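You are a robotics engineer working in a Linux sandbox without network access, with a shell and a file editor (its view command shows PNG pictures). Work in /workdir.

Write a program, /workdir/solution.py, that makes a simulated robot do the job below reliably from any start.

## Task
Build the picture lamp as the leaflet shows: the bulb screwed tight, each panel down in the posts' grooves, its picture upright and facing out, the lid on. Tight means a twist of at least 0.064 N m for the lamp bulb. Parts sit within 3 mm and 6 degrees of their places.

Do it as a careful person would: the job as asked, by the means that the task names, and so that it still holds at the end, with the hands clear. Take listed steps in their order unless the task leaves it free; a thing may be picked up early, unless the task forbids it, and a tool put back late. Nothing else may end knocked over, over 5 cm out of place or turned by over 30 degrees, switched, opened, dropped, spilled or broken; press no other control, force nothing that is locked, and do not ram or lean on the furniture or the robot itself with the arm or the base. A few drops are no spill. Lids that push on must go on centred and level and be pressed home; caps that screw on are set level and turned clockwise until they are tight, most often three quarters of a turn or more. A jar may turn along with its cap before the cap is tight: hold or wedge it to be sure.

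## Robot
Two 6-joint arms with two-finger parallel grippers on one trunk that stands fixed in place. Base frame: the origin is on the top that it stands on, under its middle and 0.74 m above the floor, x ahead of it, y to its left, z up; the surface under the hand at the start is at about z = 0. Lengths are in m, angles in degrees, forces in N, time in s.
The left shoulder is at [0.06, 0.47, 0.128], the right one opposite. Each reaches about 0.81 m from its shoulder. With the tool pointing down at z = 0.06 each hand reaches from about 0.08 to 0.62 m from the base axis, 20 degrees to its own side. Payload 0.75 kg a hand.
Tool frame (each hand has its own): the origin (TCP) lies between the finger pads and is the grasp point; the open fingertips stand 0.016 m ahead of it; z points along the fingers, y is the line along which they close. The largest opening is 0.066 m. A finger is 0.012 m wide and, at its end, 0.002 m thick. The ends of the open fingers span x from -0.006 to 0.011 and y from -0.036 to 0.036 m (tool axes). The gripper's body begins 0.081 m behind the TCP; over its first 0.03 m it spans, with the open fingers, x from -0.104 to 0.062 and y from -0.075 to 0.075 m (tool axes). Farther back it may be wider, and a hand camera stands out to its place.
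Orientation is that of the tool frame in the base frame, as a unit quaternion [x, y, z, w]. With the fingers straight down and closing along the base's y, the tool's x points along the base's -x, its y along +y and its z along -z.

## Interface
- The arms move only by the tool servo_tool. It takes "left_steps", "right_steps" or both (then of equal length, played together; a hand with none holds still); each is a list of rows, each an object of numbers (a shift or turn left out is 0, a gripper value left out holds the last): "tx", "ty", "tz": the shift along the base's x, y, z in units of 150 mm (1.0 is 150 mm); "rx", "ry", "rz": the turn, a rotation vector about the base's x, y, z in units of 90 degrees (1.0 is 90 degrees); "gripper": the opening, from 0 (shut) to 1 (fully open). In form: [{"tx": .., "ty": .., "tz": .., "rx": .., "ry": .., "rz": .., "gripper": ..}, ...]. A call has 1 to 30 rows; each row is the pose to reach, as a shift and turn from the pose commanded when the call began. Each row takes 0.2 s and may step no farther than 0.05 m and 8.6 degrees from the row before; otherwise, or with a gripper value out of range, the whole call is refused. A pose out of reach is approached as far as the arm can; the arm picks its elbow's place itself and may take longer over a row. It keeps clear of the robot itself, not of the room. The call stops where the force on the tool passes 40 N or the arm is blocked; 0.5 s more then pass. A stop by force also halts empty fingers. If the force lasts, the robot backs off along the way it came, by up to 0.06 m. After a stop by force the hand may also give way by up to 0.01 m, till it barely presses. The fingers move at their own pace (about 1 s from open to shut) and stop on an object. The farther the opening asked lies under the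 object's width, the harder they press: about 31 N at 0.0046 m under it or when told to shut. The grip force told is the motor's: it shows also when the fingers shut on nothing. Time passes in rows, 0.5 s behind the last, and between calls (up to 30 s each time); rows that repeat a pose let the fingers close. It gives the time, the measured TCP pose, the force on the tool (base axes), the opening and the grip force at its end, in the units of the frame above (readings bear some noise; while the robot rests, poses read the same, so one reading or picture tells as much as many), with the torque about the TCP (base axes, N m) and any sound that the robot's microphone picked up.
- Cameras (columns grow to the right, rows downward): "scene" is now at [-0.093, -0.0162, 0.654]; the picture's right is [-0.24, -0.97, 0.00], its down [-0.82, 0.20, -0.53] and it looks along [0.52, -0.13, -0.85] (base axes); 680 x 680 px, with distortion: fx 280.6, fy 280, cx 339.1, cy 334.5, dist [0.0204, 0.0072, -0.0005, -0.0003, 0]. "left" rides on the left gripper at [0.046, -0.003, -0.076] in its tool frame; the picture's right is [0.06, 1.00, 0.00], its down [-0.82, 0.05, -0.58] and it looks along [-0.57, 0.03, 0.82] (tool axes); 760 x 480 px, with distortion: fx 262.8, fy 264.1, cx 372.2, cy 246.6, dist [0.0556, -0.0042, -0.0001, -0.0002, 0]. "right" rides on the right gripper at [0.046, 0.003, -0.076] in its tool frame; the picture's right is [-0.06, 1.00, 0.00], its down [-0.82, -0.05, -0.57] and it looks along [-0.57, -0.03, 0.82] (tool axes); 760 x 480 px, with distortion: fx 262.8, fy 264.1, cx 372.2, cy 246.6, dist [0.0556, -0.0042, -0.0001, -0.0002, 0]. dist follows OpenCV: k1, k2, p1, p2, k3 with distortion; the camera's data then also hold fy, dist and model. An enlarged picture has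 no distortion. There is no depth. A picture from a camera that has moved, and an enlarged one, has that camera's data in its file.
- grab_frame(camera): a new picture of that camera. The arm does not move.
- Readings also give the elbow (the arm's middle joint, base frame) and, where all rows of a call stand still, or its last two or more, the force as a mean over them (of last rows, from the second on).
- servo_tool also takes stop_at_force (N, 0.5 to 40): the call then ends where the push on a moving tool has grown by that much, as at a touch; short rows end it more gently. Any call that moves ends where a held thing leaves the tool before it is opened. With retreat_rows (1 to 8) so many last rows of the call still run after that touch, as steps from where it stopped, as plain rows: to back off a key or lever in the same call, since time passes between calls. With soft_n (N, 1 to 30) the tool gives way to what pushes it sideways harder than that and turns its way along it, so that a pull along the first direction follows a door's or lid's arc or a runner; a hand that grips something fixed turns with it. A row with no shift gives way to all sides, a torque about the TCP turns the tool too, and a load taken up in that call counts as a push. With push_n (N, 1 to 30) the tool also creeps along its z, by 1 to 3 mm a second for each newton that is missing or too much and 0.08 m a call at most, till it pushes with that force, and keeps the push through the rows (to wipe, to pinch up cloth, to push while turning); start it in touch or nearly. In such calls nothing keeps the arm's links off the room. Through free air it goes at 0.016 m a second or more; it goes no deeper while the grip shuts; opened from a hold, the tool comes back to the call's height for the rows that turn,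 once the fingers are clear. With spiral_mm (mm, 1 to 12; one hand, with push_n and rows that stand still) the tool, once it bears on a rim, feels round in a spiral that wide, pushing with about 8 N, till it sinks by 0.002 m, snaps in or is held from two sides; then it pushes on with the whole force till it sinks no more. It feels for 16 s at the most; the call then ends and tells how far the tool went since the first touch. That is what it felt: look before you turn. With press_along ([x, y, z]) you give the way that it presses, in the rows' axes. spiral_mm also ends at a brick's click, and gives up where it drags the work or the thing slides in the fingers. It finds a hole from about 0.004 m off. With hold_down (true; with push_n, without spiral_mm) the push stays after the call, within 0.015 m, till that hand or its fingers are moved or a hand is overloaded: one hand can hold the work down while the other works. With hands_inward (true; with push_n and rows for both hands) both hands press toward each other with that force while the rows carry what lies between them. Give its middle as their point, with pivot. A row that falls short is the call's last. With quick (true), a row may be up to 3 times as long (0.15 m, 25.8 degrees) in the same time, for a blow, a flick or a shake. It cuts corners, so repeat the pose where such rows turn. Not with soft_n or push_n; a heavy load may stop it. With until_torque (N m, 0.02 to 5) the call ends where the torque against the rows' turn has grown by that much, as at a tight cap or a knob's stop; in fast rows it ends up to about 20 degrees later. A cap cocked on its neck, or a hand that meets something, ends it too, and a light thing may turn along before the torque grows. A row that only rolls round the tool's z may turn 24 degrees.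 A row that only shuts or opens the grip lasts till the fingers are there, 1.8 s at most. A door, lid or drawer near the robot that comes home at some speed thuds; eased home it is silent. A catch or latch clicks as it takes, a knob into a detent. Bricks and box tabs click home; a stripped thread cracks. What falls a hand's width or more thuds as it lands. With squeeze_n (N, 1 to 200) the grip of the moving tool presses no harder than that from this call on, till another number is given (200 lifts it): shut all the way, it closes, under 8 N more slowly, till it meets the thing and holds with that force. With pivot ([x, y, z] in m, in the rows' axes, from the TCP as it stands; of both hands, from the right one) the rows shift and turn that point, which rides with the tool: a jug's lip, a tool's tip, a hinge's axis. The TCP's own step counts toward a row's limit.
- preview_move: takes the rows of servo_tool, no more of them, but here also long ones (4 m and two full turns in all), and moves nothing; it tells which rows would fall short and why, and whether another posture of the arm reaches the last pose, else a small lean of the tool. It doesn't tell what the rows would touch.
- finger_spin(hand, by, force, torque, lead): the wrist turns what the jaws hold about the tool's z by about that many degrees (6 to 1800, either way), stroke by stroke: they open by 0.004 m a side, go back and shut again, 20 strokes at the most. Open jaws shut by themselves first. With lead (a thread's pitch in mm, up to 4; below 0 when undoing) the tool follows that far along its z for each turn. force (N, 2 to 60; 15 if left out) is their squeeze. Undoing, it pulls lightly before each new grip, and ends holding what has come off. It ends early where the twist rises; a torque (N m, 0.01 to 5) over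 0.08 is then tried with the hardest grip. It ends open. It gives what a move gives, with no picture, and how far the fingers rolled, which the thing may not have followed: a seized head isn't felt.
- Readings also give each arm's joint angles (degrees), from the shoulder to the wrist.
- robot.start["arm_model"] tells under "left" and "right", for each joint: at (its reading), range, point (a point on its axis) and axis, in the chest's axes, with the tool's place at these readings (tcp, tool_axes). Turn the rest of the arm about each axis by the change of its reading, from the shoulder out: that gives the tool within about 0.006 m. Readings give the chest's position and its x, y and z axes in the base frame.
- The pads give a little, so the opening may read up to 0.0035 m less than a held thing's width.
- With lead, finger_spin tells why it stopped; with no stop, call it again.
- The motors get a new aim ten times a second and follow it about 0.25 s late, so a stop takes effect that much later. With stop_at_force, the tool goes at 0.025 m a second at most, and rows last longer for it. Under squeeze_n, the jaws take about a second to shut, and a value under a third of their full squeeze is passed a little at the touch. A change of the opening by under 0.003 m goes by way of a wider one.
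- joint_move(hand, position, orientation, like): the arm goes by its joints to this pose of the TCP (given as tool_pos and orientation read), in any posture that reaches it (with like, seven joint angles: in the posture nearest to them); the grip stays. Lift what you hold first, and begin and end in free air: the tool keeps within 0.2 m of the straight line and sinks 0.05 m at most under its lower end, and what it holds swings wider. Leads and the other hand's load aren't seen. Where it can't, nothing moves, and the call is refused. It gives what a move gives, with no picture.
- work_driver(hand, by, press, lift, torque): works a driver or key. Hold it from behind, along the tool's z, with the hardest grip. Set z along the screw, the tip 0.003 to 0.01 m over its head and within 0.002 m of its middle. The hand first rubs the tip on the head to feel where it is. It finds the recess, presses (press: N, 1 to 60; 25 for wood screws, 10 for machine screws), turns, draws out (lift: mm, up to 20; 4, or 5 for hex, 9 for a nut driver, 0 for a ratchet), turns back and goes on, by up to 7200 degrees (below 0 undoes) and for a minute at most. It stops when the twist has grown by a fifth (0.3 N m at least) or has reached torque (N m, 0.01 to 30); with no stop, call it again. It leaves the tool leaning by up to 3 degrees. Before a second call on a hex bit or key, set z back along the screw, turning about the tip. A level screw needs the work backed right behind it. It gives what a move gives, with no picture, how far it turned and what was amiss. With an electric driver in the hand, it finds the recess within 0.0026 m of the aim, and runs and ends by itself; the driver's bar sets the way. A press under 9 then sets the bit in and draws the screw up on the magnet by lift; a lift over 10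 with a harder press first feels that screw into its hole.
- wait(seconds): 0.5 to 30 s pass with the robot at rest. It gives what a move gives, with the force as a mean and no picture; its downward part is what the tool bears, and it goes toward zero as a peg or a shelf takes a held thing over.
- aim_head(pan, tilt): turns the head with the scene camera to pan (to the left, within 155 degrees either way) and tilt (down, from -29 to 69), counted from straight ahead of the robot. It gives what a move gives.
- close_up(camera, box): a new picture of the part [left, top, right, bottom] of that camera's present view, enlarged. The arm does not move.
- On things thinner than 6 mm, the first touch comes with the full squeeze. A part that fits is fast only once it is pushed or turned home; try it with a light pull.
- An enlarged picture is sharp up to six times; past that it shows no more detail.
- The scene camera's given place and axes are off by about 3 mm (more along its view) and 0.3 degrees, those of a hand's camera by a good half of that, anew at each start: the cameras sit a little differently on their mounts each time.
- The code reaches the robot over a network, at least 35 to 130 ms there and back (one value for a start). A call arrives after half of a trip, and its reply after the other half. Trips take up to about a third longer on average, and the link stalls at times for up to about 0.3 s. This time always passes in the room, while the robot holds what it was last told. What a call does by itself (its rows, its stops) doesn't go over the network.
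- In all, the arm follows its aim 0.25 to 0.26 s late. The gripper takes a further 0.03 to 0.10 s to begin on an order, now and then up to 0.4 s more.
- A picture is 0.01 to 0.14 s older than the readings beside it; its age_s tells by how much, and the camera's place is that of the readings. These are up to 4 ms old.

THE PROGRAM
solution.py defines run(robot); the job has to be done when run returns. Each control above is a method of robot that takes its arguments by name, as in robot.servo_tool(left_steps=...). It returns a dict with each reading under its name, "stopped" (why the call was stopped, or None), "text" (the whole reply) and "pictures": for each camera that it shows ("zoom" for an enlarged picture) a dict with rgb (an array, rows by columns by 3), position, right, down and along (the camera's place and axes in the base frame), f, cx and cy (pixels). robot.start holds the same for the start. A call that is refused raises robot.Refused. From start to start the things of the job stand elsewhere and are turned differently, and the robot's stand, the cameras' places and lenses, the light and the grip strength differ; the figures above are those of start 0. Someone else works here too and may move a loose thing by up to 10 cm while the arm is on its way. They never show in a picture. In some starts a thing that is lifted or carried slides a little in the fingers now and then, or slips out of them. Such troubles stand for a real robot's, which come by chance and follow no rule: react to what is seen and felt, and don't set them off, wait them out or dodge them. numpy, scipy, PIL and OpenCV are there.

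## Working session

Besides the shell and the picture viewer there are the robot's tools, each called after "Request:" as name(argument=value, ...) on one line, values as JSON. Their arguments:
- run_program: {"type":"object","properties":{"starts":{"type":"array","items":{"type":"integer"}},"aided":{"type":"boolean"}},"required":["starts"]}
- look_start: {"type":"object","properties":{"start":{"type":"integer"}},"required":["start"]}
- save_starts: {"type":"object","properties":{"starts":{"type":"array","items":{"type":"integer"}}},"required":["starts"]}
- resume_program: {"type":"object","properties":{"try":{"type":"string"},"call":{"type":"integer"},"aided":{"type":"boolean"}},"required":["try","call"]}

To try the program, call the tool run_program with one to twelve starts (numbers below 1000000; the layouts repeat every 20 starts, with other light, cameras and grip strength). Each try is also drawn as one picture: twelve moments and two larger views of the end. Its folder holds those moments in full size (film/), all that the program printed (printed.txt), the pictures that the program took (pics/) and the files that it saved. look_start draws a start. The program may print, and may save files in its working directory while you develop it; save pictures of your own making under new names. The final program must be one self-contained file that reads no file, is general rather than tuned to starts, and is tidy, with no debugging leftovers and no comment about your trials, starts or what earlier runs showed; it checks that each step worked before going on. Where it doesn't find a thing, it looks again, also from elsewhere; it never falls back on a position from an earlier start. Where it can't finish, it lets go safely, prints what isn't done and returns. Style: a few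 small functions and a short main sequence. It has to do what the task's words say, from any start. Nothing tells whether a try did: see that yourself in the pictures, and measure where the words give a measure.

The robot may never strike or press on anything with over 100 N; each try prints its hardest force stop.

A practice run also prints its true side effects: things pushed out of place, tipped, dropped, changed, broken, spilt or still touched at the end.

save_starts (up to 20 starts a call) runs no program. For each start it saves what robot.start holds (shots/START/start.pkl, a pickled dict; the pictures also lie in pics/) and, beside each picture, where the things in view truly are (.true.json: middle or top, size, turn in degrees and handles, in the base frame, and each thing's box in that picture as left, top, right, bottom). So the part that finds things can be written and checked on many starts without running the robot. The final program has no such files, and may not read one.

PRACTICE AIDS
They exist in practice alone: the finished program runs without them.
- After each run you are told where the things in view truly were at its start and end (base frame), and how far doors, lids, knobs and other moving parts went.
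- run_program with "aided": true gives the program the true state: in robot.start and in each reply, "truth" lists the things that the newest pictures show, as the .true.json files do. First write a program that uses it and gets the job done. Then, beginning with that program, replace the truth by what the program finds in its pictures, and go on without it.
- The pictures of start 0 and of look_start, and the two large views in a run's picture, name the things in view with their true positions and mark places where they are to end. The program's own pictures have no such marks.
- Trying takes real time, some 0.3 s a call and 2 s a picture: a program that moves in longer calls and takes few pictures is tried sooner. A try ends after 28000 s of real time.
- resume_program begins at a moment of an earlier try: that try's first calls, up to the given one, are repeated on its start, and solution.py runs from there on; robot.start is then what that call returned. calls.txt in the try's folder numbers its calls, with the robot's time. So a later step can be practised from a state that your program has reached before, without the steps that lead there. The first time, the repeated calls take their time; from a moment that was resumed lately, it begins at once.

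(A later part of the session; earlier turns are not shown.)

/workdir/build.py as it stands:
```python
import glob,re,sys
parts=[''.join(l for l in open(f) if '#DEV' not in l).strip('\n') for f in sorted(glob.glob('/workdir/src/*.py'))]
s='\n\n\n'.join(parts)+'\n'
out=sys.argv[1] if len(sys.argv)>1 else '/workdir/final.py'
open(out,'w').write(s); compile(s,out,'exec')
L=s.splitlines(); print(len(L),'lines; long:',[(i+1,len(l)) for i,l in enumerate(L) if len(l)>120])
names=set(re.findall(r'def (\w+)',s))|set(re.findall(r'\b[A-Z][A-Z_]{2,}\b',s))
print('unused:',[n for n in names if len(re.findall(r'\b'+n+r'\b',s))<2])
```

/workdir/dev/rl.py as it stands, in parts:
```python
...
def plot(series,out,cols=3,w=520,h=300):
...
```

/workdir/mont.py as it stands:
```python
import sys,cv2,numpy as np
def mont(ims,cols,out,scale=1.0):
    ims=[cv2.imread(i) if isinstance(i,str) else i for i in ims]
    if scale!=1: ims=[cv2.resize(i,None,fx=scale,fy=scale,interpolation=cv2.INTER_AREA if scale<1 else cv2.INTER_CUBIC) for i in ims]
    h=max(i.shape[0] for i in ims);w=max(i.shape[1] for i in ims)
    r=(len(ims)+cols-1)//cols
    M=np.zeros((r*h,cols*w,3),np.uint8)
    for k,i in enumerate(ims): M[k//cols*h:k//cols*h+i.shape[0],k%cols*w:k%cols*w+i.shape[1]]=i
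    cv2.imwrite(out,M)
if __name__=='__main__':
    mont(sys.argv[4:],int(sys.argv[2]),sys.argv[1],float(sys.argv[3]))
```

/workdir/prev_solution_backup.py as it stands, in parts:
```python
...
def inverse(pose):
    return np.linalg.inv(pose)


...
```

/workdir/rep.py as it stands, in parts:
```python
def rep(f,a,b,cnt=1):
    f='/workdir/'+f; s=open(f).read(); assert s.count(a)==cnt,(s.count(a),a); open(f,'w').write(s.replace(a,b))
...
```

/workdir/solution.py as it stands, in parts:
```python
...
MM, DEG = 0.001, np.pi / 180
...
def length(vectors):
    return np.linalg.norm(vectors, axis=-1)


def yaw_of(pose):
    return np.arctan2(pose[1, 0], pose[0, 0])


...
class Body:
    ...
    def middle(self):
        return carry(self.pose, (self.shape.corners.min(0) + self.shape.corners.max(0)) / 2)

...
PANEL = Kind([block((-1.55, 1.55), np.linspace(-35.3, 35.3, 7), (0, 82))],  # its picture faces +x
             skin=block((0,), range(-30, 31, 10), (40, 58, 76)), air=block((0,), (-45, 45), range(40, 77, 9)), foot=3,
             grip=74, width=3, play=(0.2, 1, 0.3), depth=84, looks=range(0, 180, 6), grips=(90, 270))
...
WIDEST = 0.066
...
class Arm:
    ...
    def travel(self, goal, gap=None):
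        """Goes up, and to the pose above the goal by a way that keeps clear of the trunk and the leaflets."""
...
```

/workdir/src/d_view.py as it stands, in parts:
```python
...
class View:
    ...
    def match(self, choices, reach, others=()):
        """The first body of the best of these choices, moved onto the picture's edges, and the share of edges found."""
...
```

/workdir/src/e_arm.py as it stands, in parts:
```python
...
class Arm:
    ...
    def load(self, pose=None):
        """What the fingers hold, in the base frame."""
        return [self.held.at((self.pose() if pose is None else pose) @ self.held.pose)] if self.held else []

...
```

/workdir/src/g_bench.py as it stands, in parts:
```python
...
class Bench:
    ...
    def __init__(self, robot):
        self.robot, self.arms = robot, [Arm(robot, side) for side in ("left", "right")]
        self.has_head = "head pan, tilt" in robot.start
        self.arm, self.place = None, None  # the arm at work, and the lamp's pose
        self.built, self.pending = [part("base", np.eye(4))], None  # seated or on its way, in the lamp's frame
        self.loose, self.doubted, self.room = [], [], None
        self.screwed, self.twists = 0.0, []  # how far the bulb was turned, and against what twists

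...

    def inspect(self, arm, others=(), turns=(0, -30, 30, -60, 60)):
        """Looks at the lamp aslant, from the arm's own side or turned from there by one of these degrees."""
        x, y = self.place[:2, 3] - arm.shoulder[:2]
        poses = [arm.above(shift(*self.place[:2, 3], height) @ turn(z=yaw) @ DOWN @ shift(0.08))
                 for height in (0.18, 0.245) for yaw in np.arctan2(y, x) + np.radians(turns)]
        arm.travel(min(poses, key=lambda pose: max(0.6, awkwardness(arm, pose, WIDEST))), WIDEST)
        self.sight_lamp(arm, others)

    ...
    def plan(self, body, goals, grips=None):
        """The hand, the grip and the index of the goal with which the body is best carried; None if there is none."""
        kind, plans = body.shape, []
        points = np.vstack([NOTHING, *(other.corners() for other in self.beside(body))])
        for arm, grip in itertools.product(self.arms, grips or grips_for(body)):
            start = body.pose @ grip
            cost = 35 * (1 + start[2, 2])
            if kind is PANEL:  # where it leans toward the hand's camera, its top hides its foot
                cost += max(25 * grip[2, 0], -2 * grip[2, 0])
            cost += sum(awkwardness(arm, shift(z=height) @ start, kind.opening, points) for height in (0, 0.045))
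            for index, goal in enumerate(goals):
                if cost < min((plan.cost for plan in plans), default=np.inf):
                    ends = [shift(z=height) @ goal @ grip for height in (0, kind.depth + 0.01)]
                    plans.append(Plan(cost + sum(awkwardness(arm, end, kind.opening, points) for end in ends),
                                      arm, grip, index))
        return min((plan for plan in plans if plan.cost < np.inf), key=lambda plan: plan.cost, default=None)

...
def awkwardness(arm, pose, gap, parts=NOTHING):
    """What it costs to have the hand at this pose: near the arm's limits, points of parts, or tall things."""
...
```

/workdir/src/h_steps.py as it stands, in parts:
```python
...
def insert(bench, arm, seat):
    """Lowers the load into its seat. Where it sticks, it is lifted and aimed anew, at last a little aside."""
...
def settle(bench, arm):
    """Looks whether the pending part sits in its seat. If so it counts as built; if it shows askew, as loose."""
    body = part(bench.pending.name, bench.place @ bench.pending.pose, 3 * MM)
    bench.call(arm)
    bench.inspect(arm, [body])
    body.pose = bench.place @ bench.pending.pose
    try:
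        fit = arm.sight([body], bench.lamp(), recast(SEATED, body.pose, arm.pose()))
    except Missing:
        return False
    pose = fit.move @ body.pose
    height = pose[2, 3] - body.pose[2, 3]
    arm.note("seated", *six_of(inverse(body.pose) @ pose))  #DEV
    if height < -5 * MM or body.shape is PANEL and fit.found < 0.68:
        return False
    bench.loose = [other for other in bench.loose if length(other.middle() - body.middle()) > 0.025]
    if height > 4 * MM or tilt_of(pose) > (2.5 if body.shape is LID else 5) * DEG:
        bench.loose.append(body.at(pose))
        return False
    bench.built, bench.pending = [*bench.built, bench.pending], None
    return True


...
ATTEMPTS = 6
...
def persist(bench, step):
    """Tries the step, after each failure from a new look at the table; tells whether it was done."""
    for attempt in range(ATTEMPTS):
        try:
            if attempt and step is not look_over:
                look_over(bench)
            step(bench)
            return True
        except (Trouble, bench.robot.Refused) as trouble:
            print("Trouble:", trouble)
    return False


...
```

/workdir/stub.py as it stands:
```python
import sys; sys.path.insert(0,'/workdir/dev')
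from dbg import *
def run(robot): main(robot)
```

View /workdir/v/a.png

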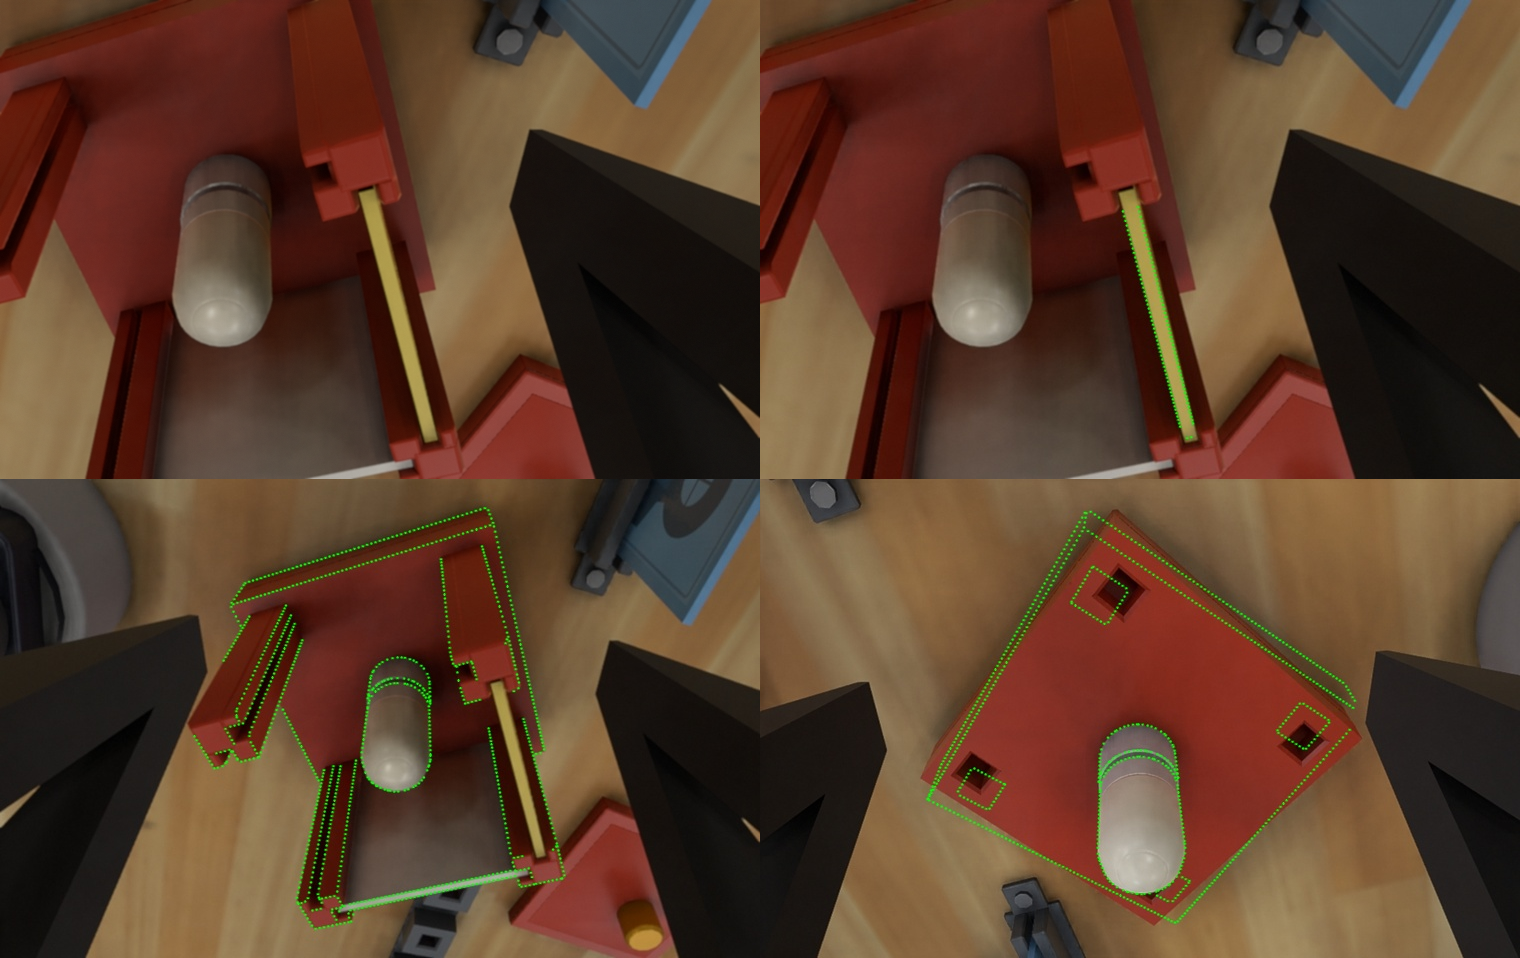

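```bash
cd /workdir && cat > t11.py <<'E'
import sys,re; sys.path.insert(0,'dev')
from ld import *
S={}
for d in sorted(glob.glob('runs/0[234]*')):
    if d<'runs/026' or not glob.glob(d+'/dev.txt'): continue
    prev=''
    for l in open(d+'/dev.txt'):
        m=re.match(r'(\d+) +(f\d+) (\w) (settle|locate) (.+?) (\d+) found (\S+) (\S+) (\d+)',l)
        if m and 'panel' in m[5] and float(m[7])>.3:
            k=pickle.load(open(d+'/'+m[2]+'.pkl','rb')); e=inverse(k['move']@k['bodies'][0][1])@k['pose']
            S.setdefault(m[4]+('near' if k['gap']<.03 else ''),[]).append((e[0,3]*1e3,float(m[7]),d[5:]+'/'+m[2]))
plot([(k,[([a[0] for a in v],[a[1] for a in v],1)]) for k,v in S.items()],'v/a.png')
for k,v in S.items(): print(k,[(round(a),b,c) for a,b,c in v if b<.72])
E
python t11.py
```

```text
locate [(57, 0.57, '027_start57/f060'), (28, 0.48, '045_start305/f073'), (-58, 0.53, '045_start305/f083'), (29, 0.31, '045_start305/f093'), (27, 0.47, '045_start305/f094'), (41, 0.45, '045_start305/f095'), (51, 0.49, '045_start307/f071'), (72, 0.46, '048_start410/f087'), (72, 0.45, '048_start410/f094'), (72, 0.46, '048_start410/f102'), (71, 0.46, '048_start410/f109'), (41, 0.31, '048_start410/f115'), (73, 0.46, '048_start410/f116')]
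locatenear [(-3, 0.66, '027_start48/f068'), (-4, 0.7, '027_start51/f061'), (-5, 0.62, '027_start55/f085'), (-2, 0.71, '027_start55/f086'), (-5, 0.71, '028_start44/f062'), (3, 0.71, '030_start52/f087'), (-2, 0.64, '030_start60/f063'), (-5, 0.53, '030_start60/f091'), (-2, 0.65, '030_start60/f092'), (-3, 0.57, '030_start65/f088'), (-2, 0.68, '030_start65/f089'), (5, 0.71, '030_start72/f072'), (0, 0.67, '030_start78/f083'), (1, 0.69, '030_start78/f084'), (-3, 0.69, '045_start306/f099'), (-5, 0.62, '045_start311/f094'), (-6, 0.71, '045_start311/f104'), (-6, 0.5, '045_start315/f084'), (-2, 0.61, '045_start315/f085'), (-4, 0.58, '045_start315/f094'), (1, 0.71, '048_start410/f072'), (3, 0.7, '048_start412/f070'), (-5, 0.68, '048_start413/f061'), (-5, 0.56, '048_start413/f088'), (-2, 0.68, '048_start413/f089')]
settle [(81, 0.43, '028_start44/f081'), (82, 0.43, '028_start44/f082'), (80, 0.42, '028_start44/f086'), (82, 0.45, '028_start44/f087'), (79, 0.43, '028_start44/f091'), (82, 0.44, '028_start44/f092'), (81, 0.44, '028_start44/f096'), (79, 0.41, '028_start44/f097'), (88, 0.41, '028_start55/f082'), (89, 0.43, '028_start55/f083'), (0, 0.58, '028_start55/f108'), (-2, 0.59, '028_start55/f109'), (3, 0.63, '045_start312/f106'), (4, 0.66, '045_start312/f107'), (2, 0.68, '045_start312/f115'), (3, 0.52, '048_start410/f079'), (3, 0.6, '048_start410/f080'), (3, 0.58, '048_start410/f083'), (3, 0.61, '048_start410/f084'), (3, 0.54, '048_start410/f090'), (3, 0.59, '048_start410/f091'), (2, 0.54, '048_start410/f097'), (3, 0.59, '048_start410/f098'), (3, 0.6, '048_start410/f099'), (3, 0.52, '048_start410/f105'), (3, 0.6, '048_start410/f106'), (2, 0.56, '048_start410/f112'), (3, 0.61, '048_start410/f113')]
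```

View /workdir/v/a.png

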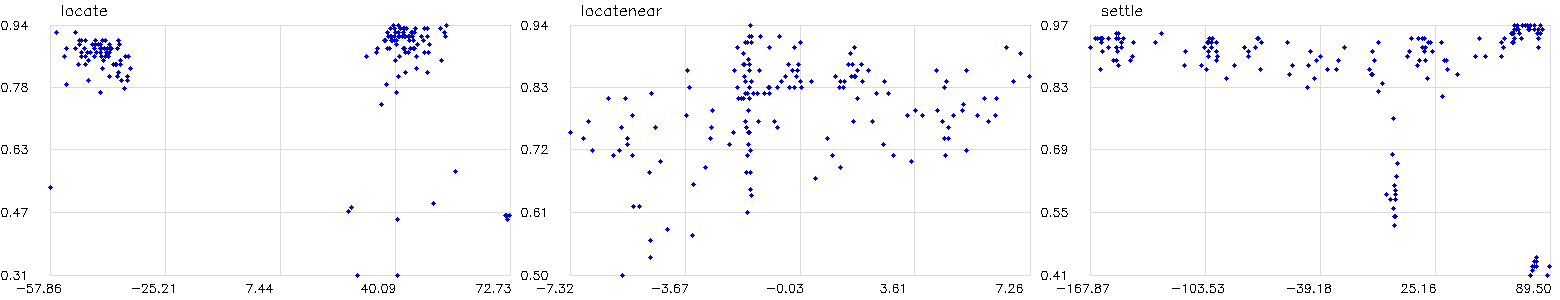

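```bash
cd /workdir && python - <<'E'
from rep import *
rep('src/g_bench.py','''        arm.travel(min(poses, key=lambda pose: max(0.6, awkwardness(arm, pose, WIDEST))), WIDEST)
''','''
        def cost(pose):
            eyes = [inverse(body.pose) @ pose @ arm.mount for body in others if body.shape is PANEL]
            edge_on = sum(abs(eye[0, 3]) < 0.015 for eye in eyes)
            return max(0.6, awkwardness(arm, pose, WIDEST)) + edge_on + arm.sighted * self.bias(pose)

        arm.travel(min(poses, key=cost), WIDEST)
''')
rep('src/g_bench.py','''    def inspect(self, arm,''','''    def bias(self, pose):
        """A small cost by which each new attempt at a step favours another turn of the hand, and so another view."""
        return 0.2 * (1 - np.cos(yaw_of(pose) - 140 * DEG * self.attempt)) if self.attempt else 0

    def inspect(self, arm,''')
rep('src/g_bench.py','cost = 35 * (1 + start[2, 2])','cost = 35 * (1 + start[2, 2]) + self.bias(start)')
rep('src/g_bench.py','''        self.loose, self.doubted, self.room = [], [], None
''','''        self.loose, self.doubted, self.room, self.attempt = [], [], None, 0
''')
rep('src/h_steps.py','''    for attempt in range(ATTEMPTS):
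        try:
''','''    for attempt in range(ATTEMPTS):
        bench.attempt = attempt
        try:
''')
rep('src/h_steps.py','length(other.middle() - body.middle()) > 0.025]','length((other.middle() - body.middle())[:2]) > 0.025]')
E
python build.py good4.py; cp stub.py solution.py
```

```text
1490 lines; long: []
unused: ['CHAIN_APPROX_SIMPLE', 'WAIST', 'INTER_CUBIC', 'BORDER_TRANSPARENT', 'BORDER_REPLICATE', 'INTER_AREA', 'INTER_NEAREST', 'MORPH_OPEN', 'RETR_EXTERNAL']
```

Request:
run_program(starts=[410,416,417,418,419,420,421,422,423,424,425,426], aided=true)

```text
start 410: the program ran to its end; ended at 709 s after 406 calls; force stops 0; side effects: none; picture: runs/049_start410/film.png
truly, at the start (base frame, m): lamp base middle [0.136, -0.011, 0.022], turned 81.0 degrees; corner post middle [0.24, -0.132, 0.053], turned 90.0 degrees; corner post middle [0.24, -0.179, 0.053], turned 90.0 degrees; corner post middle [0.24, -0.226, 0.053], turned 0.0 degrees; corner post middle [0.24, -0.273, 0.053], turned -90.0 degrees; white picture panel middle [0.371, 0.11, 0.044], turned -90.0 degrees; yellow picture panel middle [0.241, 0.215, 0.044], turned -90.0 degrees; blue picture panel middle [0.241, 0.11, 0.044], turned -90.0 degrees; green picture panel middle [0.371, 0.215, 0.044], turned -90.0 degrees; lamp lid middle [0.346, -0.111, 0.021], turned -98.0 degrees; lamp bulb middle [0.324, -0.311, 0.033], turned 71.0 degrees; wiring chart middle [0.47, -0.446, 0.098], turned 0.0 degrees; leaflet middle [0.638, -0.064, 0.133], turned -81.0 degrees; sun gear middle [0.32, 0.445, 0.028], turned -90.0 degrees; gearbox crank middle [0.41, 0.45, 0.016], turned -20.0 degrees
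truly, at the end (base frame, m): lamp base middle [0.171, -0.001, 0.022], turned 40.0 degrees; corner post middle [0.176, 0.055, 0.062], turned 40.0 degrees; corner post middle [0.115, 0.004, 0.062], turned 130.0 degrees; corner post middle [0.228, -0.006, 0.062], turned -50.0 degrees; corner post middle [0.166, -0.057, 0.062], turned -140.0 degrees; white picture panel middle [0.145, 0.031, 0.067], turned -140.0 degrees; yellow picture panel middle [0.139, -0.028, 0.067], turned -50.0 degrees; blue picture panel middle [0.198, -0.033, 0.067], turned 39.0 degrees; green picture panel middle [0.203, 0.025, 0.067], turned 130.0 degrees; lamp lid middle [0.172, 0.0, 0.123], turned -140.0 degrees; shaft cap middle [0.24, 0.455, 0.006], turned 0.0 degrees; sun gear middle [0.32, 0.445, 0.028], turned -90.0 degrees; planet gear middle [0.298, 0.509, 0.009], turned -68.0 degrees; planet gear middle [0.232, 0.529, 0.009], turned -68.0 degrees; wiring chart middle [0.47, -0.446, 0.098], turned 0.0 degrees; gearbox crank middle [0.41, 0.45, 0.016], turned -20.0 degrees
402 built
406 JUDGE 9 seen; bad [] order True

start 416: the program ran to its end; ended at 805 s after 421 calls; force stops 0; side effects: none; picture: runs/049_start416/film.png
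truly, at the start (base frame, m): lamp base middle [0.07, 0.143, 0.022], turned 116.0 degrees; corner post middle [0.24, -0.032, 0.053], turned 90.0 degrees; corner post middle [0.24, -0.079, 0.053], turned 90.0 degrees; corner post middle [0.24, -0.126, 0.053], turned 0.0 degrees; corner post middle [0.24, -0.173, 0.053], turned -90.0 degrees; white picture panel middle [0.371, 0.21, 0.044], turned -90.0 degrees; yellow picture panel middle [0.241, 0.315, 0.044], turned -90.0 degrees; blue picture panel middle [0.241, 0.21, 0.044], turned -90.0 degrees; green picture panel middle [0.371, 0.315, 0.044], turned -90.0 degrees; lamp lid middle [0.387, -0.187, 0.021], turned -171.0 degrees; lamp bulb middle [0.473, -0.042, 0.033], turned -9.0 degrees; wiring chart middle [0.47, -0.346, 0.098], turned 0.0 degrees; sun gear middle [0.32, 0.545, 0.028], turned -90.0 degrees; gearbox crank middle [0.41, 0.55, 0.016], turned -20.0 degrees; shaft cap middle [0.24, 0.555, 0.006], turned 0.0 degrees; planet gear middle [0.298, 0.609, 0.009], turned -68.0 degrees
truly, at the end (base frame, m): lamp base middle [0.16, 0.001, 0.022], turned 163.0 degrees; corner post middle [0.134, 0.051, 0.062], turned 73.0 degrees; corner post middle [0.21, 0.027, 0.062], turned -17.0 degrees; corner post middle [0.11, -0.026, 0.062], turned 163.0 degrees; corner post middle [0.187, -0.049, 0.062], turned -107.0 degrees; white picture panel middle [0.148, -0.039, 0.067], turned -17.0 degrees; yellow picture panel middle [0.2, -0.012, 0.067], turned 73.0 degrees; green picture panel middle [0.121, 0.013, 0.067], turned -107.0 degrees; lamp lid middle [0.161, 0.001, 0.123], turned 73.0 degrees; lamp bulb middle [0.16, 0.001, 0.06], turned -131.0 degrees; wiring chart middle [0.47, -0.346, 0.098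], turned 0.0 degrees; sun gear middle [0.32, 0.545, 0.028], turned -90.0 degrees; shaft cap middle [0.24, 0.555, 0.006], turned 0.0 degrees; planet gear middle [0.298, 0.609, 0.009], turned -68.0 degrees; gearbox crank middle [0.41, 0.55, 0.016], turned -20.0 degrees; planet gear middle [0.232, 0.629, 0.009], turned -68.0 degrees
417 built
421 JUDGE 7 seen; bad [] order True

start 417: the program ran to its end; ended at 735 s after 408 calls; force stops 0; side effects: none; picture: runs/049_start417/film.png
truly, at the start (base frame, m): lamp base middle [0.412, -0.035, 0.022], turned 11.0 degrees; corner post middle [0.24, -0.132, 0.053], turned 90.0 degrees; corner post middle [0.24, -0.179, 0.053], turned 90.0 degrees; corner post middle [0.24, -0.226, 0.053], turned 0.0 degrees; corner post middle [0.24, -0.273, 0.053], turned -90.0 degrees; white picture panel middle [0.371, 0.11, 0.044], turned -90.0 degrees; yellow picture panel middle [0.241, 0.215, 0.044], turned -90.0 degrees; blue picture panel middle [0.241, 0.11, 0.044], turned -90.0 degrees; green picture panel middle [0.371, 0.215, 0.044], turned -90.0 degrees; lamp lid middle [0.343, -0.18, 0.021], turned 180.0 degrees; lamp bulb middle [0.422, -0.269, 0.033], turned 43.0 degrees; wiring chart middle [0.47, -0.446, 0.098], turned 0.0 degrees; leaflet middle [0.617, -0.029, 0.133], turned -84.0 degrees; sun gear middle [0.32, 0.445, 0.028], turned -90.0 degrees; gearbox crank middle [0.41, 0.45, 0.016], turned -20.0 degrees; shaft cap middle [0.24, 0.455, 0.006], turned 0.0 degrees
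truly, at the end (base frame, m): lamp base middle [0.174, -0.001, 0.022], turned 44.0 degrees; corner post middle [0.175, 0.055, 0.062], turned 44.0 degrees; corner post middle [0.118, -0.001, 0.062], turned 134.0 degrees; corner post middle [0.231, -0.002, 0.062], turned -46.0 degrees; corner post middle [0.174, -0.058, 0.062], turned -136.0 degrees; white picture panel middle [0.204, 0.028, 0.067], turned 134.0 degrees; yellow picture panel middle [0.146, 0.028, 0.067], turned -136.0 degrees; blue picture panel middle [0.144, -0.031, 0.067], turned -46.0 degrees; green picture panel middle [0.204, -0.031, 0.067], turned 44.0 degrees; lamp lid middle [0.174, -0.001, 0.123], turned -136.0 degrees; lamp bulb middle [0.174, -0.001, 0.06], turned 86.0 degrees; shaft cap middle [0.24, 0.455, 0.006], turned 0.0 degrees; sun gear middle [0.32, 0.445, 0.028], turned -90.0 degrees; planet gear middle [0.298, 0.509, 0.009], turned -68.0 degrees; planet gear middle [0.232, 0.529, 0.009], turned -68.0 degrees; wiring chart middle [0.47, -0.446, 0.098], turned 0.0 degrees
404 built
408 JUDGE 10 seen; bad [] order True

start 418: the program ran to its end; ended at 792 s after 418 calls; force stops 0; side effects: none; picture: runs/049_start418/film.png
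truly, at the start (base frame, m): lamp base middle [0.382, -0.182, 0.022], turned -74.0 degrees; corner post middle [0.24, -0.032, 0.053], turned 90.0 degrees; corner post middle [0.24, -0.079, 0.053], turned 90.0 degrees; corner post middle [0.24, -0.126, 0.053], turned 0.0 degrees; corner post middle [0.24, -0.173, 0.053], turned -90.0 degrees; white picture panel middle [0.371, 0.21, 0.044], turned -90.0 degrees; yellow picture panel middle [0.241, 0.315, 0.044], turned -90.0 degrees; blue picture panel middle [0.241, 0.21, 0.044], turned -90.0 degrees; green picture panel middle [0.371, 0.315, 0.044], turned -90.0 degrees; lamp lid middle [0.108, 0.109, 0.021], turned 174.0 degrees; lamp bulb middle [0.323, -0.01, 0.033], turned -58.0 degrees; leaflet middle [0.533, 0.181, 0.133], turned -84.0 degrees; wiring chart middle [0.47, -0.346, 0.098], turned 0.0 degrees
truly, at the end (base frame, m): lamp base middle [0.151, -0.031, 0.022], turned -18.0 degrees; corner post middle [0.125, 0.02, 0.062], turned 72.0 degrees; corner post middle [0.201, -0.005, 0.062], turned -18.0 degrees; corner post middle [0.1, -0.057, 0.062], turned 162.0 degrees; corner post middle [0.176, -0.081, 0.062], turned -107.0 degrees; white picture panel middle [0.163, 0.008, 0.067], turned 162.0 degrees; yellow picture panel middle [0.111, -0.018, 0.067], turned -108.0 degrees; blue picture panel middle [0.138, -0.071, 0.067], turned -18.0 degrees; green picture panel middle [0.19, -0.044, 0.067], turned 72.0 degrees; lamp lid middle [0.151, -0.031, 0.123], turned 162.0 degrees; lamp bulb middle [0.151, -0.031, 0.06], turned -1.0 degrees; wiring chart middle [0.47, -0.346, 0.098], turned 0.0 degrees; sun gear middle [0.32, 0.545, 0.028], turned -90.0 degrees; shaft cap middle [0.24, 0.555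, 0.006], turned 0.0 degrees; leaflet middle [0.533, 0.181, 0.133], turned -84.0 degrees; gearbox crank middle [0.41, 0.55, 0.016], turned -20.0 degrees
414 built
418 JUDGE 10 seen; bad [] order True

start 419: the program ran to its end; ended at 782 s after 422 calls; force stops 0; side effects: none; picture: runs/049_start419/film.png
truly, at the start (base frame, m): lamp base middle [0.403, -0.042, 0.022], turned -172.0 degrees; corner post middle [0.24, -0.132, 0.053], turned 90.0 degrees; corner post middle [0.24, -0.179, 0.053], turned 90.0 degrees; corner post middle [0.24, -0.226, 0.053], turned 0.0 degrees; corner post middle [0.24, -0.273, 0.053], turned -90.0 degrees; white picture panel middle [0.371, 0.11, 0.044], turned -90.0 degrees; yellow picture panel middle [0.241, 0.215, 0.044], turned -90.0 degrees; blue picture panel middle [0.241, 0.11, 0.044], turned -90.0 degrees; green picture panel middle [0.371, 0.215, 0.044], turned -90.0 degrees; lamp lid middle [0.388, -0.242, 0.021], turned 174.0 degrees; lamp bulb middle [0.209, -0.061, 0.033], turned -113.0 degrees; leaflet middle [0.606, -0.044, 0.133], turned -91.0 degrees; sun gear middle [0.32, 0.445, 0.028], turned -90.0 degrees; gearbox crank middle [0.41, 0.45, 0.016], turned -20.0 degrees; shaft cap middle [0.24, 0.455, 0.006], turned 0.0 degrees; wiring chart middle [0.47, -0.446, 0.098], turned 0.0 degrees
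truly, at the end (base frame, m): lamp base middle [0.153, 0.018, 0.022], turned -138.0 degrees; corner post middle [0.156, 0.075, 0.062], turned 43.0 degrees; corner post middle [0.097, 0.021, 0.062], turned 131.0 degrees; corner post middle [0.21, 0.015, 0.062], turned -48.0 degrees; corner post middle [0.15, -0.038, 0.062], turned -138.0 degrees; white picture panel middle [0.184, 0.046, 0.067], turned 132.0 degrees; yellow picture panel middle [0.126, 0.049, 0.067], turned -138.0 degrees; blue picture panel middle [0.122, -0.01, 0.067], turned -48.0 degrees; green picture panel middle [0.181, -0.013, 0.067], turned 42.0 degrees; lamp lid middle [0.154, 0.018, 0.123], turned 132.0 degrees; shaft cap middle [0.24, 0.455, 0.006], turned 0.0 degrees; sun gear middle [0.32, 0.445, 0.028], turned -90.0 degrees; planet gear middle [0.298, 0.509, 0.009], turned -68.0 degrees; planet gear middle [0.232, 0.529, 0.009], turned -68.0 degrees; wiring chart middle [0.47, -0.446, 0.098], turned 0.0 degrees; gearbox crank middle [0.41, 0.45, 0.016], turned -20.0 degrees
418 built
422 JUDGE 9 seen; bad [] order True

start 420: the program ran to its end; ended at 791 s after 441 calls; force stops 0; side effects: none; picture: runs/049_start420/film.png
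truly, at the start (base frame, m): lamp base middle [0.173, -0.069, 0.022], turned 137.0 degrees; corner post middle [0.24, -0.182, 0.053], turned 90.0 degrees; corner post middle [0.24, -0.229, 0.053], turned 90.0 degrees; corner post middle [0.24, -0.276, 0.053], turned 0.0 degrees; corner post middle [0.24, -0.323, 0.053], turned -90.0 degrees; white picture panel middle [0.371, 0.06, 0.044], turned -90.0 degrees; yellow picture panel middle [0.241, 0.165, 0.044], turned -90.0 degrees; blue picture panel middle [0.241, 0.06, 0.044], turned -90.0 degrees; green picture panel middle [0.371, 0.165, 0.044], turned -90.0 degrees; lamp lid middle [0.367, -0.341, 0.021], turned -120.0 degrees; lamp bulb middle [0.333, -0.193, 0.033], turned -163.0 degrees; leaflet middle [0.554, -0.013, 0.133], turned -86.0 degrees; sun gear middle [0.32, 0.395, 0.028], turned -90.0 degrees; gearbox crank middle [0.41, 0.4, 0.016], turned -20.0 degrees; shaft cap middle [0.24, 0.405, 0.006], turned 0.0 degrees; wiring chart middle [0.47, -0.496, 0.098], turned 0.0 degrees
truly, at the end (base frame, m): lamp base middle [0.159, 0.0, 0.022], turned 88.0 degrees; corner post middle [0.12, 0.042, 0.062], turned 87.0 degrees; corner post middle [0.117, -0.038, 0.062], turned 177.0 degrees; corner post middle [0.197, -0.042, 0.062], turned -92.0 degrees; white picture panel middle [0.2, -0.001, 0.067], turned 88.0 degrees; blue picture panel middle [0.117, 0.002, 0.067], turned -92.0 degrees; green picture panel middle [0.156, -0.042, 0.067], turned -2.0 degrees; lamp lid middle [0.158, 0.0, 0.123], turned 177.0 degrees; lamp bulb middle [0.159, 0.0, 0.06], turned -180.0 degrees; shaft cap middle [0.24, 0.405, 0.006], turned 0.0 degrees; sun gear middle [0.32, 0.395, 0.028], turned -90.0 degrees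; planet gear middle [0.232, 0.479, 0.009], turned -68.0 degrees; planet gear middle [0.298, 0.459, 0.009], turned -68.0 degrees; gearbox crank middle [0.41, 0.4, 0.016], turned -20.0 degrees; planet gear middle [0.298, 0.527, 0.009], turned -79.0 degrees; planet gear middle [0.232, 0.547, 0.009], turned -79.0 degrees
437 built
441 JUDGE 10 seen; bad [] order True

start 421: the program ran to its end; ended at 740 s after 412 calls; force stops 0; side effects: none; picture: runs/049_start421/film.png
truly, at the start (base frame, m): lamp base middle [0.382, -0.02, 0.022], turned -83.0 degrees; corner post middle [0.24, -0.132, 0.053], turned 90.0 degrees; corner post middle [0.24, -0.179, 0.053], turned 90.0 degrees; corner post middle [0.24, -0.226, 0.053], turned 0.0 degrees; corner post middle [0.24, -0.273, 0.053], turned -90.0 degrees; white picture panel middle [0.371, 0.11, 0.044], turned -90.0 degrees; yellow picture panel middle [0.241, 0.215, 0.044], turned -90.0 degrees; blue picture panel middle [0.241, 0.11, 0.044], turned -90.0 degrees; green picture panel middle [0.371, 0.215, 0.044], turned -90.0 degrees; lamp lid middle [0.373, -0.245, 0.021], turned -14.0 degrees; lamp bulb middle [0.188, -0.221, 0.033], turned 29.0 degrees; leaflet middle [0.642, -0.095, 0.133], turned -77.0 degrees; wiring chart middle [0.47, -0.446, 0.098], turned 0.0 degrees; sun gear middle [0.32, 0.445, 0.028], turned -90.0 degrees; gearbox crank middle [0.41, 0.45, 0.016], turned -20.0 degrees; shaft cap middle [0.24, 0.455, 0.006], turned 0.0 degrees
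truly, at the end (base frame, m): lamp base middle [0.174, -0.002, 0.022], turned -49.0 degrees; corner post middle [0.178, 0.054, 0.062], turned 42.0 degrees; corner post middle [0.118, 0.001, 0.062], turned 131.0 degrees; corner post middle [0.231, -0.006, 0.062], turned -48.0 degrees; corner post middle [0.17, -0.059, 0.062], turned -139.0 degrees; white picture panel middle [0.143, -0.03, 0.067], turned -49.0 degrees; yellow picture panel middle [0.201, -0.034, 0.067], turned 41.0 degrees; green picture panel middle [0.147, 0.028, 0.067], turned -139.0 degrees; lamp lid middle [0.174, -0.002, 0.123], turned -49.0 degrees; shaft cap middle [0.24, 0.455, 0.006], turned 0.0 degrees; sun gear middle [0.32, 0.445, 0.028], turned -90.0 degrees; planet gear middle [0.298, 0.509, 0.009], turned -68.0 degrees; planet gear middle [0.232, 0.529, 0.009], turned -68.0 degrees; wiring chart middle [0.47, -0.446, 0.098], turned 0.0 degrees; gearbox crank middle [0.41, 0.45, 0.016], turned -20.0 degrees; middle carrier middle [0.383, 0.532, 0.02], turned -70.0 degrees
408 built
412 JUDGE 9 seen; bad [] order True

start 422: the program ran to its end; ended at 837 s after 466 calls; force stops 0; side effects: none; picture: runs/049_start422/film.png
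truly, at the start (base frame, m): lamp base middle [0.257, -0.011, 0.022], turned 103.0 degrees; corner post middle [0.24, -0.132, 0.053], turned 90.0 degrees; corner post middle [0.24, -0.179, 0.053], turned 90.0 degrees; corner post middle [0.24, -0.226, 0.053], turned 0.0 degrees; corner post middle [0.24, -0.273, 0.053], turned -90.0 degrees; white picture panel middle [0.371, 0.11, 0.044], turned -90.0 degrees; yellow picture panel middle [0.241, 0.215, 0.044], turned -90.0 degrees; blue picture panel middle [0.241, 0.11, 0.044], turned -90.0 degrees; green picture panel middle [0.371, 0.215, 0.044], turned -90.0 degrees; lamp lid middle [0.412, -0.197, 0.021], turned 88.0 degrees; lamp bulb middle [0.104, -0.277, 0.033], turned 84.0 degrees; wiring chart middle [0.47, -0.446, 0.098], turned 0.0 degrees; leaflet middle [0.602, -0.062, 0.133], turned -92.0 degrees; sun gear middle [0.32, 0.445, 0.028], turned -90.0 degrees; gearbox crank middle [0.41, 0.45, 0.016], turned -20.0 degrees; shaft cap middle [0.24, 0.455, 0.006], turned 0.0 degrees
truly, at the end (base frame, m): lamp base middle [0.168, -0.001, 0.022], turned 125.0 degrees; corner post middle [0.178, 0.055, 0.062], turned 36.0 degrees; corner post middle [0.112, 0.009, 0.062], turned 125.0 degrees; corner post middle [0.224, -0.011, 0.062], turned -55.0 degrees; corner post middle [0.158, -0.057, 0.062], turned -145.0 degrees; white picture panel middle [0.134, -0.025, 0.067], turned -54.0 degrees; yellow picture panel middle [0.192, -0.035, 0.067], turned 35.0 degrees; green picture panel middle [0.145, 0.033, 0.067], turned -145.0 degrees; lamp lid middle [0.168, 0.0, 0.123], turned 35.0 degrees; shaft cap middle [0.24, 0.455, 0.006], turned 0.0 degrees; sun gear middle [0.32, 0.445, 0.028], turned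 -90.0 degrees; planet gear middle [0.298, 0.509, 0.009], turned -68.0 degrees; planet gear middle [0.232, 0.529, 0.009], turned -68.0 degrees; wiring chart middle [0.47, -0.446, 0.098], turned 0.0 degrees; gearbox crank middle [0.41, 0.45, 0.016], turned -20.0 degrees; middle carrier middle [0.383, 0.532, 0.02], turned -70.0 degrees
27 Trouble: the base is not where it was expected
462 built
466 JUDGE 8 seen; bad [] order True

start 423: the program ran to its end; ended at 752 s after 417 calls; force stops 0; side effects: none; picture: runs/049_start423/film.png
truly, at the start (base frame, m): lamp base middle [0.21, -0.015, 0.023], turned 150.0 degrees; corner post middle [0.19, -0.132, 0.053], turned 90.0 degrees; corner post middle [0.19, -0.179, 0.053], turned 90.0 degrees; corner post middle [0.19, -0.226, 0.053], turned 0.0 degrees; corner post middle [0.19, -0.273, 0.053], turned -90.0 degrees; white picture panel middle [0.321, 0.11, 0.044], turned -90.0 degrees; yellow picture panel middle [0.191, 0.215, 0.044], turned -90.0 degrees; blue picture panel middle [0.191, 0.11, 0.044], turned -90.0 degrees; green picture panel middle [0.321, 0.215, 0.044], turned -90.0 degrees; lamp lid middle [0.332, -0.213, 0.021], turned -133.0 degrees; lamp bulb middle [0.351, -0.032, 0.033], turned 31.0 degrees; wiring chart middle [0.42, -0.446, 0.098], turned 0.0 degrees; leaflet middle [0.581, -0.001, 0.133], turned -91.0 degrees; sun gear middle [0.27, 0.445, 0.028], turned -90.0 degrees; gearbox crank middle [0.36, 0.45, 0.016], turned -20.0 degrees; shaft cap middle [0.19, 0.455, 0.006], turned 0.0 degrees
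truly, at the end (base frame, m): lamp base middle [0.169, -0.011, 0.022], turned 158.0 degrees; corner post middle [0.147, 0.041, 0.062], turned 68.0 degrees; corner post middle [0.221, 0.011, 0.062], turned -22.0 degrees; corner post middle [0.117, -0.033, 0.062], turned 158.0 degrees; corner post middle [0.192, -0.063, 0.062], turned -112.0 degrees; white picture panel middle [0.154, -0.05, 0.067], turned -21.0 degrees; yellow picture panel middle [0.208, -0.026, 0.067], turned 68.0 degrees; green picture panel middle [0.13, 0.005, 0.067], turned -112.0 degrees; lamp lid middle [0.17, -0.011, 0.123], turned -112.0 degrees; lamp bulb middle [0.169, -0.011, 0.06], turned 84.0 degrees; sun gear middle [0.27, 0.445, 0.028], turned -90.0 degrees; shaft cap middle [0.19, 0.455, 0.006], turned 0.0 degrees; wiring chart middle [0.42, -0.446, 0.098], turned 0.0 degrees; gearbox crank middle [0.36, 0.45, 0.016], turned -20.0 degrees; planet gear middle [0.248, 0.509, 0.009], turned -68.0 degrees; planet gear middle [0.182, 0.529, 0.009], turned -68.0 degrees
413 built
417 JUDGE 7 seen; bad [] order True

start 424: the program ran to its end; ended at 740 s after 410 calls; force stops 0; side effects: none; picture: runs/049_start424/film.png
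truly, at the start (base frame, m): lamp base middle [0.273, -0.019, 0.022], turned 177.0 degrees; corner post middle [0.24, -0.132, 0.053], turned 90.0 degrees; corner post middle [0.24, -0.179, 0.053], turned 90.0 degrees; corner post middle [0.24, -0.226, 0.053], turned 0.0 degrees; corner post middle [0.24, -0.273, 0.053], turned -90.0 degrees; white picture panel middle [0.371, 0.11, 0.044], turned -90.0 degrees; yellow picture panel middle [0.241, 0.215, 0.044], turned -90.0 degrees; blue picture panel middle [0.241, 0.11, 0.044], turned -90.0 degrees; green picture panel middle [0.371, 0.215, 0.044], turned -90.0 degrees; lamp lid middle [0.399, -0.183, 0.021], turned -91.0 degrees; lamp bulb middle [0.492, -0.265, 0.033], turned 110.0 degrees; leaflet middle [0.642, 0.038, 0.133], turned -78.0 degrees; wiring chart middle [0.47, -0.446, 0.098], turned 0.0 degrees; sun gear middle [0.32, 0.445, 0.028], turned -90.0 degrees; gearbox crank middle [0.41, 0.45, 0.016], turned -20.0 degrees; shaft cap middle [0.24, 0.455, 0.006], turned 0.0 degrees
truly, at the end (base frame, m): lamp base middle [0.177, 0.0, 0.022], turned 133.0 degrees; corner post middle [0.179, 0.056, 0.062], turned 43.0 degrees; corner post middle [0.12, 0.002, 0.062], turned 132.0 degrees; corner post middle [0.233, -0.003, 0.062], turned -47.0 degrees; corner post middle [0.174, -0.057, 0.062], turned -138.0 degrees; white picture panel middle [0.207, 0.028, 0.067], turned 133.0 degrees; yellow picture panel middle [0.149, 0.03, 0.067], turned -138.0 degrees; blue picture panel middle [0.146, -0.029, 0.067], turned -47.0 degrees; green picture panel middle [0.205, -0.031, 0.067], turned 42.0 degrees; lamp lid middle [0.177, -0.001, 0.123], turned -137.0 degrees; shaft cap middle [0.24, 0.455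, 0.006], turned 0.0 degrees; sun gear middle [0.32, 0.445, 0.028], turned -90.0 degrees; planet gear middle [0.298, 0.509, 0.009], turned -68.0 degrees; planet gear middle [0.232, 0.529, 0.009], turned -68.0 degrees; wiring chart middle [0.47, -0.446, 0.098], turned 0.0 degrees; gearbox crank middle [0.41, 0.45, 0.016], turned -20.0 degrees
406 built
410 JUDGE 10 seen; bad [] order True

start 425: the program ran to its end; ended at 776 s after 433 calls; force stops 0; side effects: none; picture: runs/049_start425/film.png
truly, at the start (base frame, m): lamp base middle [0.246, -0.073, 0.022], turned 162.0 degrees; corner post middle [0.24, -0.182, 0.053], turned 90.0 degrees; corner post middle [0.24, -0.229, 0.053], turned 90.0 degrees; corner post middle [0.24, -0.276, 0.053], turned 0.0 degrees; corner post middle [0.24, -0.323, 0.053], turned -90.0 degrees; white picture panel middle [0.371, 0.06, 0.044], turned -90.0 degrees; yellow picture panel middle [0.241, 0.165, 0.044], turned -90.0 degrees; blue picture panel middle [0.241, 0.06, 0.044], turned -90.0 degrees; green picture panel middle [0.371, 0.165, 0.044], turned -90.0 degrees; lamp lid middle [0.405, -0.283, 0.021], turned 162.0 degrees; lamp bulb middle [0.288, -0.389, 0.033], turned -160.0 degrees; wiring chart middle [0.47, -0.496, 0.098], turned 0.0 degrees; leaflet middle [0.598, -0.141, 0.133], turned -92.0 degrees; sun gear middle [0.32, 0.395, 0.028], turned -90.0 degrees; shaft cap middle [0.24, 0.405, 0.006], turned 0.0 degrees
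truly, at the end (base frame, m): lamp base middle [0.163, -0.004, 0.022], turned 104.0 degrees; corner post middle [0.192, 0.045, 0.062], turned 14.0 degrees; corner post middle [0.114, 0.026, 0.062], turned 104.0 degrees; corner post middle [0.211, -0.033, 0.062], turned -76.0 degrees; corner post middle [0.134, -0.052, 0.062], turned -166.0 degrees; white picture panel middle [0.153, 0.036, 0.067], turned -166.0 degrees; yellow picture panel middle [0.123, -0.013, 0.067], turned -76.0 degrees; blue picture panel middle [0.173, -0.044, 0.067], turned 14.0 degrees; green picture panel middle [0.204, 0.006, 0.067], turned 104.0 degrees; lamp lid middle [0.163, -0.004, 0.123], turned 104.0 degrees; lamp bulb middle [0.163, -0.004, 0.06], turned -100.0 degrees; shaft cap middle [0.24, 0.405, 0.006], turned 0.0 degrees; sun gear middle [0.32, 0.395, 0.028], turned -90.0 degrees; planet gear middle [0.232, 0.479, 0.009], turned -68.0 degrees; planet gear middle [0.298, 0.459, 0.009], turned -68.0 degrees; gearbox crank middle [0.41, 0.4, 0.016], turned -20.0 degrees
429 built
433 JUDGE 10 seen; bad [] order True

start 426: the program ran to its end; ended at 759 s after 407 calls; force stops 0; side effects: none; picture: runs/049_start426/film.png
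truly, at the start (base frame, m): lamp base middle [0.07, 0.17, 0.022], turned -117.0 degrees; corner post middle [0.24, 0.068, 0.053], turned 90.0 degrees; corner post middle [0.24, 0.021, 0.053], turned 90.0 degrees; corner post middle [0.24, -0.026, 0.053], turned 0.0 degrees; corner post middle [0.24, -0.073, 0.053], turned -90.0 degrees; white picture panel middle [0.371, 0.31, 0.044], turned -90.0 degrees; yellow picture panel middle [0.241, 0.415, 0.044], turned -90.0 degrees; blue picture panel middle [0.241, 0.31, 0.044], turned -90.0 degrees; green picture panel middle [0.371, 0.415, 0.044], turned -90.0 degrees; lamp lid middle [0.364, 0.072, 0.021], turned 150.0 degrees; lamp bulb middle [0.362, -0.096, 0.033], turned -101.0 degrees; wiring chart middle [0.47, -0.246, 0.098], turned 0.0 degrees; leaflet middle [0.601, 0.168, 0.133], turned -87.0 degrees; sun gear middle [0.32, 0.645, 0.028], turned -90.0 degrees
truly, at the end (base frame, m): lamp base middle [0.155, -0.005, 0.022], turned 167.0 degrees; corner post middle [0.125, 0.043, 0.062], turned 77.0 degrees; corner post middle [0.203, 0.025, 0.062], turned -13.0 degrees; corner post middle [0.107, -0.035, 0.062], turned 167.0 degrees; corner post middle [0.185, -0.053, 0.062], turned -103.0 degrees; white picture panel middle [0.115, 0.004, 0.067], turned -103.0 degrees; yellow picture panel middle [0.146, -0.046, 0.067], turned -13.0 degrees; blue picture panel middle [0.196, -0.015, 0.067], turned 77.0 degrees; green picture panel middle [0.165, 0.035, 0.067], turned 167.0 degrees; lamp lid middle [0.156, -0.006, 0.123], turned 77.0 degrees; lamp bulb middle [0.155, -0.005, 0.06], turned 142.0 degrees; wiring chart middle [0.47, -0.246, 0.098], turned 0.0 degrees; sun gear middle [0.32, 0.645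, 0.028], turned -90.0 degrees; shaft cap middle [0.24, 0.655, 0.006], turned 0.0 degrees
403 built
407 JUDGE 9 seen; bad [] order True
```

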